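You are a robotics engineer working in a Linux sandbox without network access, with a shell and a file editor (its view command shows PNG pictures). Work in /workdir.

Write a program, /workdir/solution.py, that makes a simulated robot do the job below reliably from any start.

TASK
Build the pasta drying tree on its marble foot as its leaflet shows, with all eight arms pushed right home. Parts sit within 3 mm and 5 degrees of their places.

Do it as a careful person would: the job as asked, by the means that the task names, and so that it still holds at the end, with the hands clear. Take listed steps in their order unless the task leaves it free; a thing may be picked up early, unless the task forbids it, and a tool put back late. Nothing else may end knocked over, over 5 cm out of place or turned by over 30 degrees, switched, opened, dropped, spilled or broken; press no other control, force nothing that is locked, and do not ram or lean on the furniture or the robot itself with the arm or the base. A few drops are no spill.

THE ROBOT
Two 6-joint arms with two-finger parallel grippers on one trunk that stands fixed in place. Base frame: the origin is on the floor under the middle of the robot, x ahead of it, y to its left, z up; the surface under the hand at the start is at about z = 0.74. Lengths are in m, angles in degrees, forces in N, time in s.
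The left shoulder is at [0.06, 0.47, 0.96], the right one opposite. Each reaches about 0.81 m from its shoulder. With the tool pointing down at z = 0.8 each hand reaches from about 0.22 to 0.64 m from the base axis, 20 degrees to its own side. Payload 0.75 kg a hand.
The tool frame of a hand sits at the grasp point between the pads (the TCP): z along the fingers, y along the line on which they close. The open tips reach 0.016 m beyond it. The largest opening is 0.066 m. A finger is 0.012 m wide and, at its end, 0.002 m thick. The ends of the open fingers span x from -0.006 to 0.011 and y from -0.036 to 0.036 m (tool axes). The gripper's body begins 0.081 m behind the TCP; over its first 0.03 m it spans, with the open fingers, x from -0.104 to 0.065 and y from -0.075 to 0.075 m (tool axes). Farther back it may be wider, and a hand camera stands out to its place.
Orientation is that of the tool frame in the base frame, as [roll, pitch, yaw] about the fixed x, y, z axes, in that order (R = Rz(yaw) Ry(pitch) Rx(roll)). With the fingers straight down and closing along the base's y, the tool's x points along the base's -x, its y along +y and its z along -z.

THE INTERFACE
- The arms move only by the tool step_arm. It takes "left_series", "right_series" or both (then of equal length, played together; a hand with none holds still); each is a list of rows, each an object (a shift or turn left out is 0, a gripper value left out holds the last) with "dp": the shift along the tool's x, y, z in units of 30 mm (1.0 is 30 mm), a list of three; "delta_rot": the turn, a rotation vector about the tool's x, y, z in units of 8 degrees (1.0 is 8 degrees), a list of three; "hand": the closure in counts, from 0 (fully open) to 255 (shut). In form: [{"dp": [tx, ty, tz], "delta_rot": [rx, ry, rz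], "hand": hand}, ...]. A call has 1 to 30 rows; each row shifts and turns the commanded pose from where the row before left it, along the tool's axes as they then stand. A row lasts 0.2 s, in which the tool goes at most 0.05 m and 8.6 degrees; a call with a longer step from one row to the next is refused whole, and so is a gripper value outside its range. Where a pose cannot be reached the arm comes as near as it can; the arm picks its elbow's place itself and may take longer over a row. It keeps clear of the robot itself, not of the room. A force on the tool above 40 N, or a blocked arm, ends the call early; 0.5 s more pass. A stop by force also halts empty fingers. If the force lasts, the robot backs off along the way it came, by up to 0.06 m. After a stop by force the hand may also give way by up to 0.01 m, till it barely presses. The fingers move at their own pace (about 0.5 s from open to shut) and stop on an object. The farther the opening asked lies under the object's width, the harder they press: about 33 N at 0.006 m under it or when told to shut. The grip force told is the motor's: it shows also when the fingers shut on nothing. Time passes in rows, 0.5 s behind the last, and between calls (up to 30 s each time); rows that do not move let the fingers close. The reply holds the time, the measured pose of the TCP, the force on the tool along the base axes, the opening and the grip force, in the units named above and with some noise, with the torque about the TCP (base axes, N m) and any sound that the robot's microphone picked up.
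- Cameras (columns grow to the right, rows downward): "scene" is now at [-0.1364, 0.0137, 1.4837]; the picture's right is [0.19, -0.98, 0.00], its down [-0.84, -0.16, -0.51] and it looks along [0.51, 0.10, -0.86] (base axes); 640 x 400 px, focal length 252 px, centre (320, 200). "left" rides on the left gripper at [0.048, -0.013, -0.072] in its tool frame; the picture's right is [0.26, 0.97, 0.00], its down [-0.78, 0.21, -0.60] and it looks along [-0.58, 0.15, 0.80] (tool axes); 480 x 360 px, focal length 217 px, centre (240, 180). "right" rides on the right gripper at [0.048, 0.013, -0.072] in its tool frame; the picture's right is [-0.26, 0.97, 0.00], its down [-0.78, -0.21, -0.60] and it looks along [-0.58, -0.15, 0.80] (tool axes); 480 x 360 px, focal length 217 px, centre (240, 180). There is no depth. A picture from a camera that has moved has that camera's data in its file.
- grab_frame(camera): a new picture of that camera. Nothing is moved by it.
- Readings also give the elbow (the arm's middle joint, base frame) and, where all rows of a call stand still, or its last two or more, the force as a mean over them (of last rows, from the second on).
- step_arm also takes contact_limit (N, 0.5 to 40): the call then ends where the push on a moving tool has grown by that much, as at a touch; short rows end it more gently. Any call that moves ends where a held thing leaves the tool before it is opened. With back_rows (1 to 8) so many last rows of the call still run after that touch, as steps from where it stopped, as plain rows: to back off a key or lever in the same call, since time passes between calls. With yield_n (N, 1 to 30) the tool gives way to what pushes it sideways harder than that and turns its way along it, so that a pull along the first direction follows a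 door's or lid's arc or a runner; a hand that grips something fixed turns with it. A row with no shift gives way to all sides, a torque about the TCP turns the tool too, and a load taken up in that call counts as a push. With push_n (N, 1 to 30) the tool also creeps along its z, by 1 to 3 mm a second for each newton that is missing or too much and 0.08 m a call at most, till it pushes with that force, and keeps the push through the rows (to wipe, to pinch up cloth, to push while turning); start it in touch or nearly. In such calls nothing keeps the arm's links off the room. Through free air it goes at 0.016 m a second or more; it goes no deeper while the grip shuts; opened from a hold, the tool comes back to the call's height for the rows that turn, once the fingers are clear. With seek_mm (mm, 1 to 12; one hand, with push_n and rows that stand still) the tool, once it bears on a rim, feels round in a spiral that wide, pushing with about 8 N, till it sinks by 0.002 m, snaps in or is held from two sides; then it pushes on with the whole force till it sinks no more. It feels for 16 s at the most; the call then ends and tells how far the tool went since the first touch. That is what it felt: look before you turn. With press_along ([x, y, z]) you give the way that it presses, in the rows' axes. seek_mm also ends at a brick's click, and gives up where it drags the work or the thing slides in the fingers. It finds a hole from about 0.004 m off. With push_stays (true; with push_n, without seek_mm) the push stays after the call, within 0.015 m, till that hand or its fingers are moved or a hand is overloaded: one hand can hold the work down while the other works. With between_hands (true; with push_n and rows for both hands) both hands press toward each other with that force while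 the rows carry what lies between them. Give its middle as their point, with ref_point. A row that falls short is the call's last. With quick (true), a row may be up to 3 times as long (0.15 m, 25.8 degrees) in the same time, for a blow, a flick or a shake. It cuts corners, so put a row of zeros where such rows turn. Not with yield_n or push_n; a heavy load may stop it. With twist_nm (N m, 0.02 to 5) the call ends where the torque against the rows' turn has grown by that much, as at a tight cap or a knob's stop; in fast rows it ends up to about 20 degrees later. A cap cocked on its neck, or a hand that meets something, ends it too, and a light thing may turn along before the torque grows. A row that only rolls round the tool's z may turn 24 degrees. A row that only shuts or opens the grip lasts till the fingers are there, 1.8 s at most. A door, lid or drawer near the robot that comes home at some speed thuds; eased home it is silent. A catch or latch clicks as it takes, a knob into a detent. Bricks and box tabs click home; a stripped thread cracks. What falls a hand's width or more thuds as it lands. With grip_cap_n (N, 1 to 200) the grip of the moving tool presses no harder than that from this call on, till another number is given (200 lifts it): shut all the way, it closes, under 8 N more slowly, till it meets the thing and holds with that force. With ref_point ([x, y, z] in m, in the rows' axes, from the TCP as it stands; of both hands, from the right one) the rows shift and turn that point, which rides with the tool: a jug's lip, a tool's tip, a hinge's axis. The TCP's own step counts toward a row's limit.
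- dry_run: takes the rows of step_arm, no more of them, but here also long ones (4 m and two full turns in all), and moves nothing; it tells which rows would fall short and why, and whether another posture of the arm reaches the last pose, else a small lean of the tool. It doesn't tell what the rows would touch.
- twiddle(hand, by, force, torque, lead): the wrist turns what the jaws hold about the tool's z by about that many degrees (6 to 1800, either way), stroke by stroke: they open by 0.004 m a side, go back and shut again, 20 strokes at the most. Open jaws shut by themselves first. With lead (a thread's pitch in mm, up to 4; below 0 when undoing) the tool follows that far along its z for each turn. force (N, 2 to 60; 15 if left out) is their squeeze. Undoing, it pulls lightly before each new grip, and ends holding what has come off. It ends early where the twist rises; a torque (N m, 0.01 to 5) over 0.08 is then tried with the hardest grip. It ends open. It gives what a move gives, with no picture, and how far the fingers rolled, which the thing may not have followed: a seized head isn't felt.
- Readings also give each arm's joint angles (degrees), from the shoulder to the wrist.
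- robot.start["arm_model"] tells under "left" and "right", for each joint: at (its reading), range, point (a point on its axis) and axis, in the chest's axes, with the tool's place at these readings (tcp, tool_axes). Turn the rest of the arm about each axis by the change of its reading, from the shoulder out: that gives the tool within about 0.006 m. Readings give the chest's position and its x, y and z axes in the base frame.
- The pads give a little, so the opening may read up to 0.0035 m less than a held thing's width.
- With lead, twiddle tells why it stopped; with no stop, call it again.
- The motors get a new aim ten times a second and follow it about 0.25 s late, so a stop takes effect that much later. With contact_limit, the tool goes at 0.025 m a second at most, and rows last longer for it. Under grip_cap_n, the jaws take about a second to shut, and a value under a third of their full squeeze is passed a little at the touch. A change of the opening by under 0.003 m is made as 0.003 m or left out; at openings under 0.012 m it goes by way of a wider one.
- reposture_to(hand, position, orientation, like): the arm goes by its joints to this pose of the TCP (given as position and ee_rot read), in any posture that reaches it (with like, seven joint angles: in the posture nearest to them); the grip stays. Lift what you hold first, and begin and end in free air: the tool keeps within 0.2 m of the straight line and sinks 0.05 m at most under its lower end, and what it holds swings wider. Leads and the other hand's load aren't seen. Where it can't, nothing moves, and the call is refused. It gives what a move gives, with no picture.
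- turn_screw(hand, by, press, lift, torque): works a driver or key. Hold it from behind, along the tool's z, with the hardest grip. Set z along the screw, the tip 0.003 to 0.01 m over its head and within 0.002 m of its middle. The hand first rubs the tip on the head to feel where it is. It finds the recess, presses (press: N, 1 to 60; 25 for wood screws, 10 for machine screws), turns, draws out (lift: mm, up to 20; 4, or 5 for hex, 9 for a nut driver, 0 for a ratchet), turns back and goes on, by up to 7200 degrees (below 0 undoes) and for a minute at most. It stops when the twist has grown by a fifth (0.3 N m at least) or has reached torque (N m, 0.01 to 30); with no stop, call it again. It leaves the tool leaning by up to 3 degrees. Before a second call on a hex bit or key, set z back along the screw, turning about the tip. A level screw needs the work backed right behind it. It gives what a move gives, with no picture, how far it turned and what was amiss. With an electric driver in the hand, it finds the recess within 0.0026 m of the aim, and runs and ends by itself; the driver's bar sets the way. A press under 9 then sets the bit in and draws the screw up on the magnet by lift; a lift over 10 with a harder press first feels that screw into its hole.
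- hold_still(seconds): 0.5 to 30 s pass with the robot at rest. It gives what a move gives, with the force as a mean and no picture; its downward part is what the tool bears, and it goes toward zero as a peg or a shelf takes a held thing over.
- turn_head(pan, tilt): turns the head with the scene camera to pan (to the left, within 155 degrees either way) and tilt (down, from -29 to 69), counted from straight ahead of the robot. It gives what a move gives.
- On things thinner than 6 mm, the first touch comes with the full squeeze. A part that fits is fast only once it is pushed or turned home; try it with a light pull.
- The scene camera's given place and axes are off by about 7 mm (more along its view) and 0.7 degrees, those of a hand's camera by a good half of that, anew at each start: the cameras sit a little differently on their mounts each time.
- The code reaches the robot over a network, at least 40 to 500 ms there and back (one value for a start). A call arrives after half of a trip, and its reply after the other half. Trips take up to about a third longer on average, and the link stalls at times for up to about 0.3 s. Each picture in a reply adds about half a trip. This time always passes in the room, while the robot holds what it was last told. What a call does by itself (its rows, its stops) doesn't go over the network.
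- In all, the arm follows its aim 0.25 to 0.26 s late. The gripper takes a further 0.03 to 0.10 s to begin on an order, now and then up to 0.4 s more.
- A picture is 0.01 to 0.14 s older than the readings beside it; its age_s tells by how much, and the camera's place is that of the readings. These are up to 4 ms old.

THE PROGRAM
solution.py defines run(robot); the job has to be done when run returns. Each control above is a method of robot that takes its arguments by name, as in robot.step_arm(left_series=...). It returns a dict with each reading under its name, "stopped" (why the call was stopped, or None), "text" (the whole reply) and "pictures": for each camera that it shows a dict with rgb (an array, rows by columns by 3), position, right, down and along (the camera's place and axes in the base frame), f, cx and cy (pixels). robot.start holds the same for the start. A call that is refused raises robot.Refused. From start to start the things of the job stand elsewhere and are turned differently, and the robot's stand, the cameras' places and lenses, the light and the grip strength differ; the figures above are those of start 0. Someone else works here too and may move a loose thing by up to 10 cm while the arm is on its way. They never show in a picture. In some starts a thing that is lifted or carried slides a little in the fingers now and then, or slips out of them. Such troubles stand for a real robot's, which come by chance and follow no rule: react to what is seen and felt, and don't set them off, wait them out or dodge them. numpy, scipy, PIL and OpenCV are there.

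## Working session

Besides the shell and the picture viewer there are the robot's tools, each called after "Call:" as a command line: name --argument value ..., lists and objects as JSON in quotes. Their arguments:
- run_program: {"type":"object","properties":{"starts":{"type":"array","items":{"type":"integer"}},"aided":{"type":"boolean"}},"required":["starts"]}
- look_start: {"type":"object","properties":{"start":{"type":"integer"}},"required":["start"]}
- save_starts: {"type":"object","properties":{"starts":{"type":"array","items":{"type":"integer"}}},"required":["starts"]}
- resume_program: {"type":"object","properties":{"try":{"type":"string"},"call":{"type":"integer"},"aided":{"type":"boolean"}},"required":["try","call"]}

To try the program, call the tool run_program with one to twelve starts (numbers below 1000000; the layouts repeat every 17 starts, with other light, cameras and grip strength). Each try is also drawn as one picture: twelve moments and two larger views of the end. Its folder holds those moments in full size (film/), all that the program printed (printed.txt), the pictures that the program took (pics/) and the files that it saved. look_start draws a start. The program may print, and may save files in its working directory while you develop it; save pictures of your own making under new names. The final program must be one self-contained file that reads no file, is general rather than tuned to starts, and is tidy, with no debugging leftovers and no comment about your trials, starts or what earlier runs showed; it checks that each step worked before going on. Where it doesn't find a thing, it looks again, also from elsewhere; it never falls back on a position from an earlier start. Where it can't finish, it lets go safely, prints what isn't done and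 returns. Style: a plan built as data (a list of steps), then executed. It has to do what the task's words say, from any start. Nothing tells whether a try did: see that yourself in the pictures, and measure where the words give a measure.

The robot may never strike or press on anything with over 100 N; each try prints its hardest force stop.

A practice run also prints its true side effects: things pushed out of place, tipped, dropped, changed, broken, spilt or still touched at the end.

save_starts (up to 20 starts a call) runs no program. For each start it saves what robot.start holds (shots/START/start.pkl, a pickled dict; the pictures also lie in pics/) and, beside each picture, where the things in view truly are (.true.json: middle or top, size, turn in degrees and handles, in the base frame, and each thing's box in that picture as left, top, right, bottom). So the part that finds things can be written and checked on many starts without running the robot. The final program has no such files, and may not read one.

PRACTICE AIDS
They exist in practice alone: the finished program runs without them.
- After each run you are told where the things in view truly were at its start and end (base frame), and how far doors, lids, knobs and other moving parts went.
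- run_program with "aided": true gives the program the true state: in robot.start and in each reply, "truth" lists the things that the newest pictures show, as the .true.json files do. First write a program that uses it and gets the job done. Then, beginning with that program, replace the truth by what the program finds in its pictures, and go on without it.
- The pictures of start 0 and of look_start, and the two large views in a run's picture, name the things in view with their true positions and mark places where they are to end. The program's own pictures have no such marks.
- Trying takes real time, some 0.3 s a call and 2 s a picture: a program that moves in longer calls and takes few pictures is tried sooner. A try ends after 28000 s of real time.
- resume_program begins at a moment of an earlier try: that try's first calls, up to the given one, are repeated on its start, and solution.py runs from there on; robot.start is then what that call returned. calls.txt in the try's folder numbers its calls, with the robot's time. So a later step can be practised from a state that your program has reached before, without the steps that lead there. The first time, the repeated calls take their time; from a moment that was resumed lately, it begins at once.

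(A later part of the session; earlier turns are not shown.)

```bash
cd /workdir; cat src/75_build.py; cat dev/dbg.py; cat tools/exp.sh
```

```text
# ---------------------------------------------------------------- building

SPAN = 0.16  # the radius that the fitted arms sweep


class Builder(Handler):
    """The steps of the job. The left hand stacks, turns and holds the tree; the right one fits the arms."""

    def __init__(self, robot):
        super().__init__(robot)
        self.workplace = None

    def survey(self):
        """Calibrates the cameras, finds the table and all parts, and chooses where to build."""
        for arm in self.arms if self.table is None else ():
            for y in (0.3, 0.2, 0.38):
                arm.reset(pointing([0.3, y * arm.sign, 1.06], 0, 0))
                arm.grip(0.066)
                if self.calibrate(arm):
                    break
            arm.reset(arm.parked)
        view = self.overview()
        self.table = self.table or Table(view)
        for part in self.parts.values():
            while part.parent is None:
                self.seek(part, view)
        if self.track(view, self.foot):
            self.table = Table(view)
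        arms = [part.world() for part in self.parts.values() if part.is_arm]
        axis = np.linalg.svd([T[:3, 2] for T in arms])[2][0]
        self.table.rack = frame(about_z(heading(axis)), [*np.mean(arms, axis=0)[:2, 3], TABLE])
        self.workplace = self.best_workplace()

    def small_parts(self):
        return [part for part in self.loose() if part is not self.foot and not part.is_arm]

    def best_workplace(self, shunned=()):
        """Where both hands reach the tree well and its arms can swing round; the foot's own place if that will do."""
        spots = np.vstack([self.foot.at, self.table.spots(0.01, 0.09)])
        rack = from_segment(spots, *carry(self.table.rack, [[0, -0.125, 0], [0, 0.125, 0]]))
        faults = np.array([self.left.distance(spots) - 0.6, self.right.distance(spots) - 0.71, 0.21 - rack,
                           spots[:, 0] + SPAN + 0.02 - min(self.table.backs), 0.085 - self.table.inset(spots)])
        drag = np.linalg.norm(spots - self.foot.at, axis=1)
        crowd = sum(ramp(np.linalg.norm(spots - part.at, axis=1), 0.2, 0.12) for part in self.small_parts())
        crowd += sum(12 * ramp(np.linalg.norm(spots - part.at, axis=1), 0.25, 0.05) for part in shunned)
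        return spots[(20 * faults.clip(0).sum(0) + drag + 0.1 * (drag > 0) + 0.08 * crowd).argmin()]

    def canopy(self):
        """Points all over the room that the tree and its lower arms will take."""
        rings = [(0.03, z) for z in np.arange(0, 0.3, 0.02)] + [(r, 0.18) for r in np.arange(SPAN, 0.03, -0.02)]
        return np.array([self.workplace + level(a) * r + UP * z for r, z in rings for a in range(0, 360, 8)])

    def in_the_way(self):
        """The small parts that the foot would run into, or that could not be taken from under the arms."""
        for part in self.small_parts():
            lane = from_segment(part.at, self.foot.at, self.workplace)
            if lane < min(0.095 + part.shape.radius, np.linalg.norm(part.at - self.foot.at) - 2 * MM):
                yield part
            elif part.name not in ("column", "dark hub") and np.linalg.norm(part.at - self.workplace) < 0.26:
                choice = self.choose(self.left, part, [part.world()], [self.canopy()])
                if choice is None or choice.cost > 5:
                    yield part

    def berths(self, part):
        """Free spots on the table, away from the tree, the best first."""
        spots = self.table.spots(0.02, 0.09 if part.is_arm else 0.05)
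        arm = self.right if part.is_arm else self.left
        others = np.vstack([carry(other.world(), other.skin[::3]) for other in self.known([part])])
        room = np.linalg.norm(spots[:, None, :2] - others[:, :2], axis=2).min(1) - HALF_ARM * part.is_arm
        room = np.minimum(room, from_segment(spots, self.foot.at, self.workplace) - 0.075)
        faults = np.array([0.08 - room, 0.23 - np.linalg.norm(spots - self.workplace, axis=1),
                           abs(arm.distance(spots) - 0.42) - 0.12, spots[:, 0] + 0.12 - min(self.table.backs)])
        cost = 10 * faults.clip(0).sum(0) + 0.3 * np.linalg.norm(spots - part.at, axis=1)
        chosen = []
        for k in np.argsort(cost):
            if room[k] > 0.045 and len(chosen) < 3 and all(np.linalg.norm(spots[k] - spot) > 0.05 for spot in chosen):
                chosen.append(spots[k])
        return chosen

    def resting_poses(self, part):
        """Lists of poses to put a part down in: standing, else lying across the left hand's way, else as it is."""
        spots, yaws, R = self.berths(part), range(0, 360, 30), part.world()[:3, :3]
        if not part.is_arm:
            for spot in spots:
                yield [frame(about_z(yaw), spot) for yaw in yaws]
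        for spot in spots:
            lying = product(yaws, (0,)) if part.is_arm else product((-90, 90), range(0, 360, 90))
            yield [frame(about_z(self.left.bearing(spot) + turn) @ about_y(90) @ about_z(face),
                         spot + UP * max(part.width / 2, 8 * MM)) for turn, face in lying]
        for spot in spots:
            yield [frame(about_z(yaw) @ R, spot - UP * (part.skin @ R[2]).min()) for yaw in yaws]

    def move_aside(self, part):
        """Moves a loose part to a free spot, with whichever hand can."""
        for skews, destinations in product(((0,), (-15, 15, -30, 30, 45)), self.resting_poses(part)):
            choices = [(self.choose(arm, part, destinations, skews=skews), arm) for arm in self.arms]
            choices = [(choice, arm) for choice, arm in choices if choice]
            if choices:
                choice, arm = min(choices, key=lambda entry: entry[0].cost + 5 * (entry[1].load is not None))
                if arm.load:
                    self.empty(arm)
                    return self.move_aside(part)
                self.pick(arm, part, choice)
                self.set_down(arm, choice.destination)
                return True
        return False

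    def empty(self, arm, but=None):
        """Frees a hand: of the tree where it is, of a loose part at a free spot."""
        part = arm.load
        if part is None or part is but:
            return
        if part.host or part is self.foot:
            return self.let_go(arm)
        space = Space(self, arm, part.opening)
        places = [*self.resting_poses(part), [part.origin]]
        if part.is_arm:
            places.insert(0, [part.origin @ shift(0, 0, slide * MM) for slide in (0, -10, 10, -20, 20)])
        for destinations in places:
            cost, T = self.easiest(arm, space, destinations)
            if cost < np.inf:
                return self.set_down(arm, T)
        raise Trouble(f"there is no place to put the {part.name} down")

    def easiest(self, arm, space, destinations):
        """The cost of the best of these poses for the held part, and that pose."""
        tools = [T @ inverse(arm.load.T) for T in destinations]
        costs = [arm.strain(T) + self.squeeze(space, T) for T in tools]
        return min(costs), destinations[int(np.argmin(costs))]

    def fetch(self, arm, part, destinations):
        """Picks up a loose part so that it can be brought to one of the destinations, or makes that easier."""
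        for side in (40, -40) if part.askew else ():
            self.inspect(part, side)
        choice = self.choose(arm, part, destinations)
        if choice is None and not part.askew:
            self.inspect(part, 0)
            choice = self.choose(arm, part, destinations)
        if choice:
            return self.pick(arm, part, choice)
        near = sorted((other for other in self.loose() if other is not self.foot and (other is part or not other.is_arm)),
                      key=lambda other: np.linalg.norm(other.at - part.at))
        moved = any(self.move_aside(other) for other in near if np.linalg.norm(other.at - part.at) < 0.2)
        if not (moved or self.make_way(part)):
            self.mislay(part)
        raise Trouble(f"the {part.name} could not be taken as it lay")

    def make_way(self, part):
        """Walks the tree away from a part that it screens from both hands. Dragged straight, it would tip."""
        hubs = [hub for hub in self.known() if hub.kind.first_hole is not None and hub.home]
        if not hubs or np.linalg.norm(part.at - self.foot.at) > 0.25:
            return False
        hub = hubs[-1]
        for arm in self.arms:
            self.empty(arm)
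        self.workplace = self.best_workplace([part])
        for other in list(self.in_the_way()):
            if other is not part:
                self.move_aside(other)
        self.hold(hub)
        for _ in range(3):
            if np.linalg.norm(self.foot.at - self.workplace) > 0.01:
                self.turn(hub, 60, 0.03)
                self.turn(hub, -60, 0.03)
        self.turn(hub, PLAY)
        self.square_up(hub.name)
        return True

    def make_room(self):
        for part in self.parts.values():
            if part.parent is None and not part.is_arm:
                self.seek(part)
        for arm in self.arms:
            self.empty(arm, self.foot)
        for part in list(self.in_the_way()):
            if not self.move_aside(part):
                self.workplace = self.best_workplace()

    def bring_foot(self):
        """Slides the foot, which is too heavy to lift, to the workplace by its tenon."""
        foot = self.foot
        for arm in self.arms:
            self.empty(arm)
        if foot.parent is None:
            self.seek(foot)
        if np.linalg.norm(foot.at - self.workplace) > 0.012:
            self.workplace = self.best_workplace()
            self.make_room()
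        if np.linalg.norm(foot.at - self.workplace) > 0.012:
            ends = [frame(about_z(turn) @ foot.world()[:3, :3], self.workplace) for turn in (0, -20, 20)]
            choices = [(self.choose(arm, foot, ends), arm) for arm in self.arms]
            choice, arm = min(choices, key=lambda entry: entry[0].cost if entry[0] else np.inf)
            if choice is None:
                raise Trouble("neither hand can slide the foot")
            self.grasp(arm, foot, choice.grasp)
            for _ in range(3):
                if np.linalg.norm(foot.at - self.workplace) > 0.007:
                    lead = unit(self.workplace - foot.at) * 5 * MM
                    arm.glide(shift(lead) @ choice.destination, 0.006, foot.T)
            self.let_go(arm)
            self.park(self.right)
        for side in (20, -20):
            self.park(self.right)
            self.confirm(self.left, foot, self.peer(self.left, foot.at + UP * 0.03, side, 0.06))

    def fit(self, arm, part, host, seats):
        """Fits a part at one of these seats of host, lets go, and sees that it is home."""
        self.empty(arm, part)
        if part.host is None:
            if part.misses >= MISSES:
                self.empty(arm)
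                part.misses = 0
            if part.parent is None:
                self.seek(part)
            destinations = [host.world() @ seat for seat in seats]
            if arm.load is None:
                self.fetch(arm, part, destinations)
            cost, T = self.easiest(arm, Space(self, arm, part.opening), destinations)
            if cost == np.inf:
                self.empty(arm)
                raise Trouble(f"the {part.name} lay awkwardly in the hand")
            self.enter(arm, host, next(seat for seat, there in zip(seats, destinations) if there is T))
        else:
            if arm.load is None:
                choice = self.choose(arm, part, [part.world()])
                if choice is None:
                    raise Trouble(f"the {part.name} is out of the hand's reach")
                self.grasp(arm, part, choice.grasp)
            self.press(arm)
        self.let_go(arm)
        if self.proud(arm, part) > (2.2 + 1.5 * part.presses) * MM:
            part.presses += 1
            raise Trouble(f"the {part.name} is not quite home")
        part.home = True

    def stack(self, name, host_name):
        part, host = self.parts[name], self.parts[host_name]
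        self.empty(self.right)
        self.park(self.right)
        self.fit(self.left, part, host, host.top_seats())

    def turn(self, hub, degrees, stride=0.0):
        """Turns the whole tree by the held hub, upright over its foot, and shifts it by up to stride toward the
        workplace; slowly, since rattling works the arms loose."""
        foot, below = self.foot, hub.below()
        way = self.workplace - foot.at
        drift = unit(way) * min(np.linalg.norm(way), stride)
        at = foot.at + drift + UP * (sum(part.shape.height for part in below) - 1.5 * MM)
        try:
            self.left.glide(frame(about_z(heading(hub.world()[:3, 0]) + degrees), at), 0.004, hub.T)
        finally:
            if hub.parent is self.left.tool and abs(degrees) > 6:
                hub.blur(hub.axial(0, 4))
                for part in below[1:]:
                    part.reseat()
                foot.T = foot.T @ frame(about_z(heading(hub.offset()[:3, 0])))
                foot.blur(spread([4 + stride / MM / 2] * 2 + [0], [0, 0, 5]))
                hub.rejoin()

    def stroke(self, hub, degrees):
        """Takes the hub anew by two flats without holes, and turns it clockwise by this much into the holding pose."""
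        side = self.left.bearing(self.foot.at) - 45 + degrees - heading(hub.world()[:3, 0])

        def grasp(tilt):
            return pointing(UP * 0.028, side, tilt) @ inverse(PAD)

        tilt = min((30, 35, 40, 45), key=lambda tilt: abs(tilt - 40) / 10 + sum(
            self.left.strain(hub.world() @ frame(about_z(turn)) @ grasp(tilt)) for turn in (0, -degrees)))
        self.grasp(self.left, hub, grasp(tilt), looks=(0.055,))
        if abs(degrees) > 6:
            self.turn(hub, -degrees - 2 * PLAY, 5 * MM * (abs(degrees) > 26))
            self.turn(hub, PLAY)
        self.check_load(self.left, self.picture(self.left))

    def fitted_arms(self, hub):
        return [part for part in self.parts.values() if part.is_arm and part.host is hub]

    def to_turn(self, hub, seat):
        """How far the tree must turn clockwise for this hole to face the right hand."""
        return wrap(heading((hub.world() @ seat)[:3, 2]) - self.left.bearing(self.foot.at) + 90 - 160) + 160

    def present(self, hub):
        """Turns and holds the tree with a hole that wants an arm toward the right hand; gives its seat and its arm."""
        for _ in range(5):
            holes = [(seat, next((part for part in self.fitted_arms(hub) if np.allclose(part.seat, seat)), None))
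                     for seat in hub.hole_seats()]
            seat, part = min((hole for hole in holes if not (hole[1] and hole[1].home)),
                             key=lambda hole: self.to_turn(hub, hole[0]))
            if self.left.load is hub and self.to_turn(hub, seat) < 18:
                return seat, part
            if self.right.load and self.right.load.host:
                self.let_go(self.right)
            self.empty(self.left)
            degrees = self.to_turn(hub, seat)
            self.stroke(hub, degrees if degrees < 112 else (degrees - 22) % 90 + 22)
        raise Trouble(f"no hole of the {hub.name} comes round")

    def fit_arm(self, hub_name, _):
        hub = self.parts[hub_name]
        seat, part = self.present(hub)
        part = part or self.right.load
        if part is None:
            spare = [part for part in self.parts.values() if part.is_arm and part.host is None]
            if not any(part.parent for part in spare):
                self.seek(spare[0])
            part = min((part for part in spare if part.parent), key=lambda part: self.right.distance(part.at))
        self.fit(self.right, part, hub, [seat])

    def hold(self, hub):
        """Takes the hub into the holding pose, by way of a clockwise turn."""
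        self.park(self.right)
        if self.left.load is not hub:
            self.stroke(hub, wrap(self.to_turn(hub, hub.hole_seats()[0]) - 55, 90) + 55)

    def square_up(self, hub_name):
        """Turning leaves every tenon at one end of its play; turning back and forth shares that out."""
        hub = self.parts[hub_name]
        self.hold(hub)
        joints = len(hub.below())
        self.turn(hub, PLAY * (2 * joints - 3))
        self.turn(hub, -PLAY * (joints - 2))
        self.let_go(self.left)
        self.confirm(self.left, hub)

    def withdraw(self):
        """Frees both hands and takes them clear, as far as that can be done."""
        for arm in self.arms:
            for action in (self.empty, self.park):
                try:
                    action(arm)
                except (Trouble, self.robot.Refused) as trouble:
                    print(trouble)


# development hooks, appended to the program for experiments
import json, pickle, os, sys, time, traceback
np.set_printoptions(precision=1, suppress=True, linewidth=200)
NAMES={'marble foot':'foot','tall column':'column','dark hub':'dark hub','short spacer':'spacer','teal hub':'teal hub','ball finial':'finial'}
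def mmdeg(x): return np.r_[x[:3]/MM,x[3:]/DEG]
class D:
    calls=0; t=0; n=0; reply={}; truth=[]; view=None; cell=None; out=None; resume=None; stop_after=None; fits=[]
def log(*a):
    if D.out is None: D.out=open('log.txt','w')
    _print('[%d %.0fs]'%(D.calls,D.t),*a,file=D.out,flush=True)
_print=print
def print(*a):
    log('##',*a)
    if not str(a[0]).startswith('done'): _print('[%d]'%D.calls,*a)
class Proxy:
    def __init__(s,r): s.r=r; s.start=r.start; s.Refused=r.Refused
    def __getattr__(s,name):
        f=getattr(s.r,name)
        def call(**k):
            try: r=f(**k)
            except s.Refused as e: D.calls+=1; log('REFUSED',name,e); raise
            D.calls+=1; D.t=r.get('t',D.t); D.reply=r
            if name=='grab_frame' and 'truth' in r: D.truth=r['truth']; json.dump(D.truth,open('truth%03d.json'%(D.n+1),'w'))
            x=[l[:200] for l in r['text'].split('\n') if not l.startswith(('left_','right_','left joints','right joints','chest','head','t:','truth')) and 'stops so far' not in l]
            if x and name!='grab_frame': log('   TEXT',name,x)
            return r
        return call
def wrap_method(cls,name,after=None,before=None):
    f=getattr(cls,name)
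    def g(s,*a,**k):
        m=before(s,*a,**k) if before else None
        r=f(s,*a,**k)
        if after: after(s,r,m,*a,**k)
        return r
    setattr(cls,name,g)
def flush_view():
    v=D.view
    if v is None: return
    im=cv2.resize(v.rgb[:,:,::-1],None,fx=2,fy=2,interpolation=cv2.INTER_CUBIC)
    for px,col in v.marks:
        for p in px: cv2.circle(im,tuple(int(x) for x in np.round((p+0.5)*2-0.5)),1,col,-1)
    cv2.imwrite('fit%03d.jpg'%v.n,im if v.camera is D.cell.head else im[::-1,::-1]); D.view=None
def new_view(s,v,m,*a):
    flush_view(); D.n+=1; v.n=D.n; v.marks=[]; D.view=v; dump((s,v.rgb,v.f,v.centre,v.free,v.camera),'pic%03d.pkl'%D.n); log(' pic',v.n,a[0].side if a else 'scene')
wrap_method(Cell,'picture',new_view); wrap_method(Cell,'overview',new_view)
wrap_method(Sight,'best_fit',lambda s,r,m,*a,**k:D.fits.append(r))
def pre_track(s,view,part,*a): D.fits=[]; return s.belief.relative(part,view.camera)[0] if part.parent else None
def post_track(s,r,m,view,part,*a):
    a=a and a[0] is not None and np.shape(a[0])==(4,4)
    if not D.fits or D.fits[0].count<5 and not r: return
    if a and not r and D.fits[0].share<0.6: return
    T=s.belief.relative(part,view.camera)[0] if part.parent else D.fits[-1].T
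    if not r and a: T=D.fits[-1].T
    view.marks.append((view.edges(part.shape,T,s.blockers(view,part))[1],(0,0,255) if r else (255,0,255)))
    R=view.camera.world()[:3,:3]
    log('    ','ident' if a else 'track',part.name,'OK' if r else 'NO',' '.join('%.2f/%d'%(f.share,f.count) for f in D.fits),mmdeg(np.kron(np.eye(2),R)@gap(T,m)) if m is not None and r else carry(view.camera.world(),T[:3,3])/MM)
wrap_method(Sight,'track',post_track,pre_track); wrap_method(Sight,'identify',post_track,pre_track)
wrap_method(Sight,'reconsider',lambda s,r,m,v,p:log('     reconsider',p.name,mmdeg(gap(inverse(m)@p.T,np.eye(4)))) if not np.allclose(m,p.T) else None,lambda s,v,p:p.T)
wrap_method(Cell,'calibrate',lambda s,r,m,a:log('  calibrate',a.side,r,a.camera.T[:3,3]/MM))
def F(arm): return np.array(D.reply.get(arm.side+'_ft_force',[0,0,0]))
wrap_method(Arm,'settle',lambda s,r,m,T,tip=np.eye(4),within=0:log('   settle',s.side,D.calls-m,mmdeg(gap(s.pose@tip,T))),lambda s,*a,**k:D.calls)
def post_push(s,r,m,poses,tip):
    q=s.joints_for(poses[-1]@inverse(tip)); p=s.load
    log('   push' if len(poses)<3 else '   rock',s.side,mmdeg(gap(s.pose@tip,poses[-1])),'F',F(s),'other',(s.cell.other(s).pose[:3,3]-m)/MM,'dq10',np.round(10*(s.linkage.read-q)).astype(int),s.way.astype(int),'off',p.offset()[:3,3]/MM if p.host else '')
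wrap_method(Arm,'push',post_push,lambda s,*a:s.cell.other(s).pose[:3,3])
wrap_method(Handler,'grasp',lambda s,r,m,arm,part,g,*a,**k:log('  GRASPED',arm.side,part.name,a,'w %.1f'%(arm.width/MM),'tilt %.0f'%(180-slope_of(arm.pose)),mmdeg(gap(part.T,inverse(g))),'q',arm.linkage.read.round(0)))
wrap_method(Handler,'press',lambda s,r,m,arm,*a:log('  PRESSED',arm.load.name,mmdeg(gap(arm.load.offset(),np.eye(4)))))
def truths():
    T={NAMES.get(t['name'],t['name']):t for t in D.truth}; out=[]
    for n in NAMES.values():
        if n in T and (n=='foot' or T[n]['centre'][2]>0.82): out.append('%s %s y%.0f t%.0f'%(n,[round(x*1000) for x in T[n]['centre']],T[n]['yaw'],T[n]['tilt']))
    for t in D.truth:
        if t['name']=='drying arm' and t['centre'][2]>0.88:
            h=T.get('dark hub' if t['centre'][2]<0.96 else 'teal hub')
            if h: out.append('d%.0f'%(103-1000*np.hypot(*(np.array(h['centre'])-t['centre'])[:2])))
    return ' | '.join(out)
wrap_method(Handler,'proud',lambda s,r,m,arm,part:log('  PROUD',part.name,'%.1f'%(r/MM),mmdeg(gap(part.offset(),np.eye(4))),truths()))
wrap_method(Builder,'turn',lambda s,r,m,hub,d,*a:log('  TURNED %.0f'%d,'%.1f'%wrap(heading(hub.world()[:3,0])-m),'F',F(s.left),s.foot.at/MM),lambda s,hub,d,*a:heading(hub.world()[:3,0]))
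wrap_method(Cell,'confirm',lambda s,r,m,arm,part,*a:log('     truth',truths()) if part.host and D.truth else None)
wrap_method(Builder,'best_workplace',lambda s,r,m,*a:log('  workplace',r/MM,'foot',s.foot.at/MM,'table',np.array([s.table.front,*s.table.backs])/MM))
wrap_method(Handler,'set_down',None,lambda s,arm,T:log('  SET DOWN',arm.load.name,T[:3,3]/MM))
D.drop=0; D.late=10; D.armed=None; D.rng=None; D.dropped=set()
def pre_travel(s,arm,T):
    p=arm.load
    if D.rng is None: D.rng=np.random.default_rng(int(abs(s.robot.start['left_position'][0])*1e6))
    if D.drop and p and not p.host and p is not s.foot and p.name not in D.dropped:
        D.dropped.add(p.name)
        if D.rng.random()<D.drop*(0.4 if p.is_arm else 1): D.armed=arm
wrap_method(Cell,'travel',lambda s,r,m,arm,T:log('   settle travel',arm.side,mmdeg(gap(arm.pose,T))),pre_travel)
_play=Arm.play
def let_fall(s,rows,k):
    rows=[dict(r) for r in rows[:k+3]]; rows[k]['hand']=int(max(0,255*(1-(s.width+0.012)/0.066)))
    s.cell.take(s.robot.step_arm(**{s.side+'_series':rows+[{},{}]})); log('  DROPPED',s.load.name,k,s.load.at/MM); s.reset(s.command(s.linkage.read))
    part=s.load; s.load=None; part.lose(); s.grip(part.opening); raise Trouble(f'the {part.name} was let fall')
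def play(s,rows):
    if D.armed is s and len(rows)>8:
        D.armed=None; let_fall(s,rows,int(D.rng.integers(0,min(len(rows)-3,D.late))))
    _play(s,rows)
Arm.play=play
import types
_m=sys.modules['sol']=types.ModuleType('sol')
for _n,_c in list(globals().items()):
    if isinstance(_c,type) and _c.__module__==__name__: _c.__module__='sol'; setattr(_m,_n,_c)
import gzip
class Pk(pickle.Pickler):
    def persistent_id(s,o):
        if isinstance(o,Proxy): return 'robot'
        for n,k in KINDS.items():
            if o is k: return 'kind:'+n
            if o is k.shape: return 'shape:'+n
def dump(o,f):
    with gzip.open(f,'wb',1) as h: Pk(h).dump(o)
def load(f,robot=None):
    class U(pickle.Unpickler):
        def persistent_load(s,i): return robot if i=='robot' else KINDS[i[5:]] if i[0]=='k' else KINDS[i[6:]].shape
    return U(gzip.open(f) if open(f,'rb').read(2)==b'\x1f\x8b' else open(f,'rb')).load()
def snapshot(b,finished): dump((b,[s.words for s in finished]),'state%04d.pkl'%D.calls)
def run(robot):
    robot=Proxy(robot); t0=time.process_time()
    builder, finished, failures = Builder(robot), set(), Counter()
    if D.resume:
        builder,f=load(D.resume,robot); finished={s for k,s in enumerate(PLAN) if s.words in f or k in f}; builder.robot=robot; D.calls=int(D.resume[-8:-4])
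        for a in builder.arms: a.robot=robot; a.__dict__.setdefault('gripped',a.width)
        for p in builder.parts.values(): p.kind=KINDS['arm' if p.is_arm else p.name]; p.shape=p.kind.shape; p.__dict__.setdefault('misses',0); p.__dict__.setdefault('absences',0); p.__dict__.setdefault('presses',0); p.__dict__.setdefault('origin',None)
    D.cell=builder
    try:
        while True:
            open_steps = [step for step in PLAN if step not in finished or not holds(builder, step)]
            if not open_steps or failures[open_steps[0]] >= TRIES or sum(failures.values())>=MAXFAIL: break
            step = open_steps[0]; snapshot(builder,finished)
            try:
                step.action(builder, *step.arguments); finished.add(step); print("done:", step.words)
                if D.stop_after==PLAN.index(step): break
            except Trouble as trouble:
                failures[step] += 1; print(f"trouble ({step.words}): {trouble}")
        builder.withdraw()
        for step in open_steps[:1]: print("not done:", step.words)
    except Exception: print(traceback.format_exc()[-900:])
    flush_view(); print('calls',D.calls,'pics',D.n,'cpu %.0f'%(time.process_time()-t0))
MAXFAIL=10
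#!/bin/bash
# builds solution.py from the core, the development hooks and optional lines
cd /workdir; cat src/*.py dev/dbg.py > solution.py; for l in "$@"; do echo "$l" >> solution.py; done; python -c "import solution"
```

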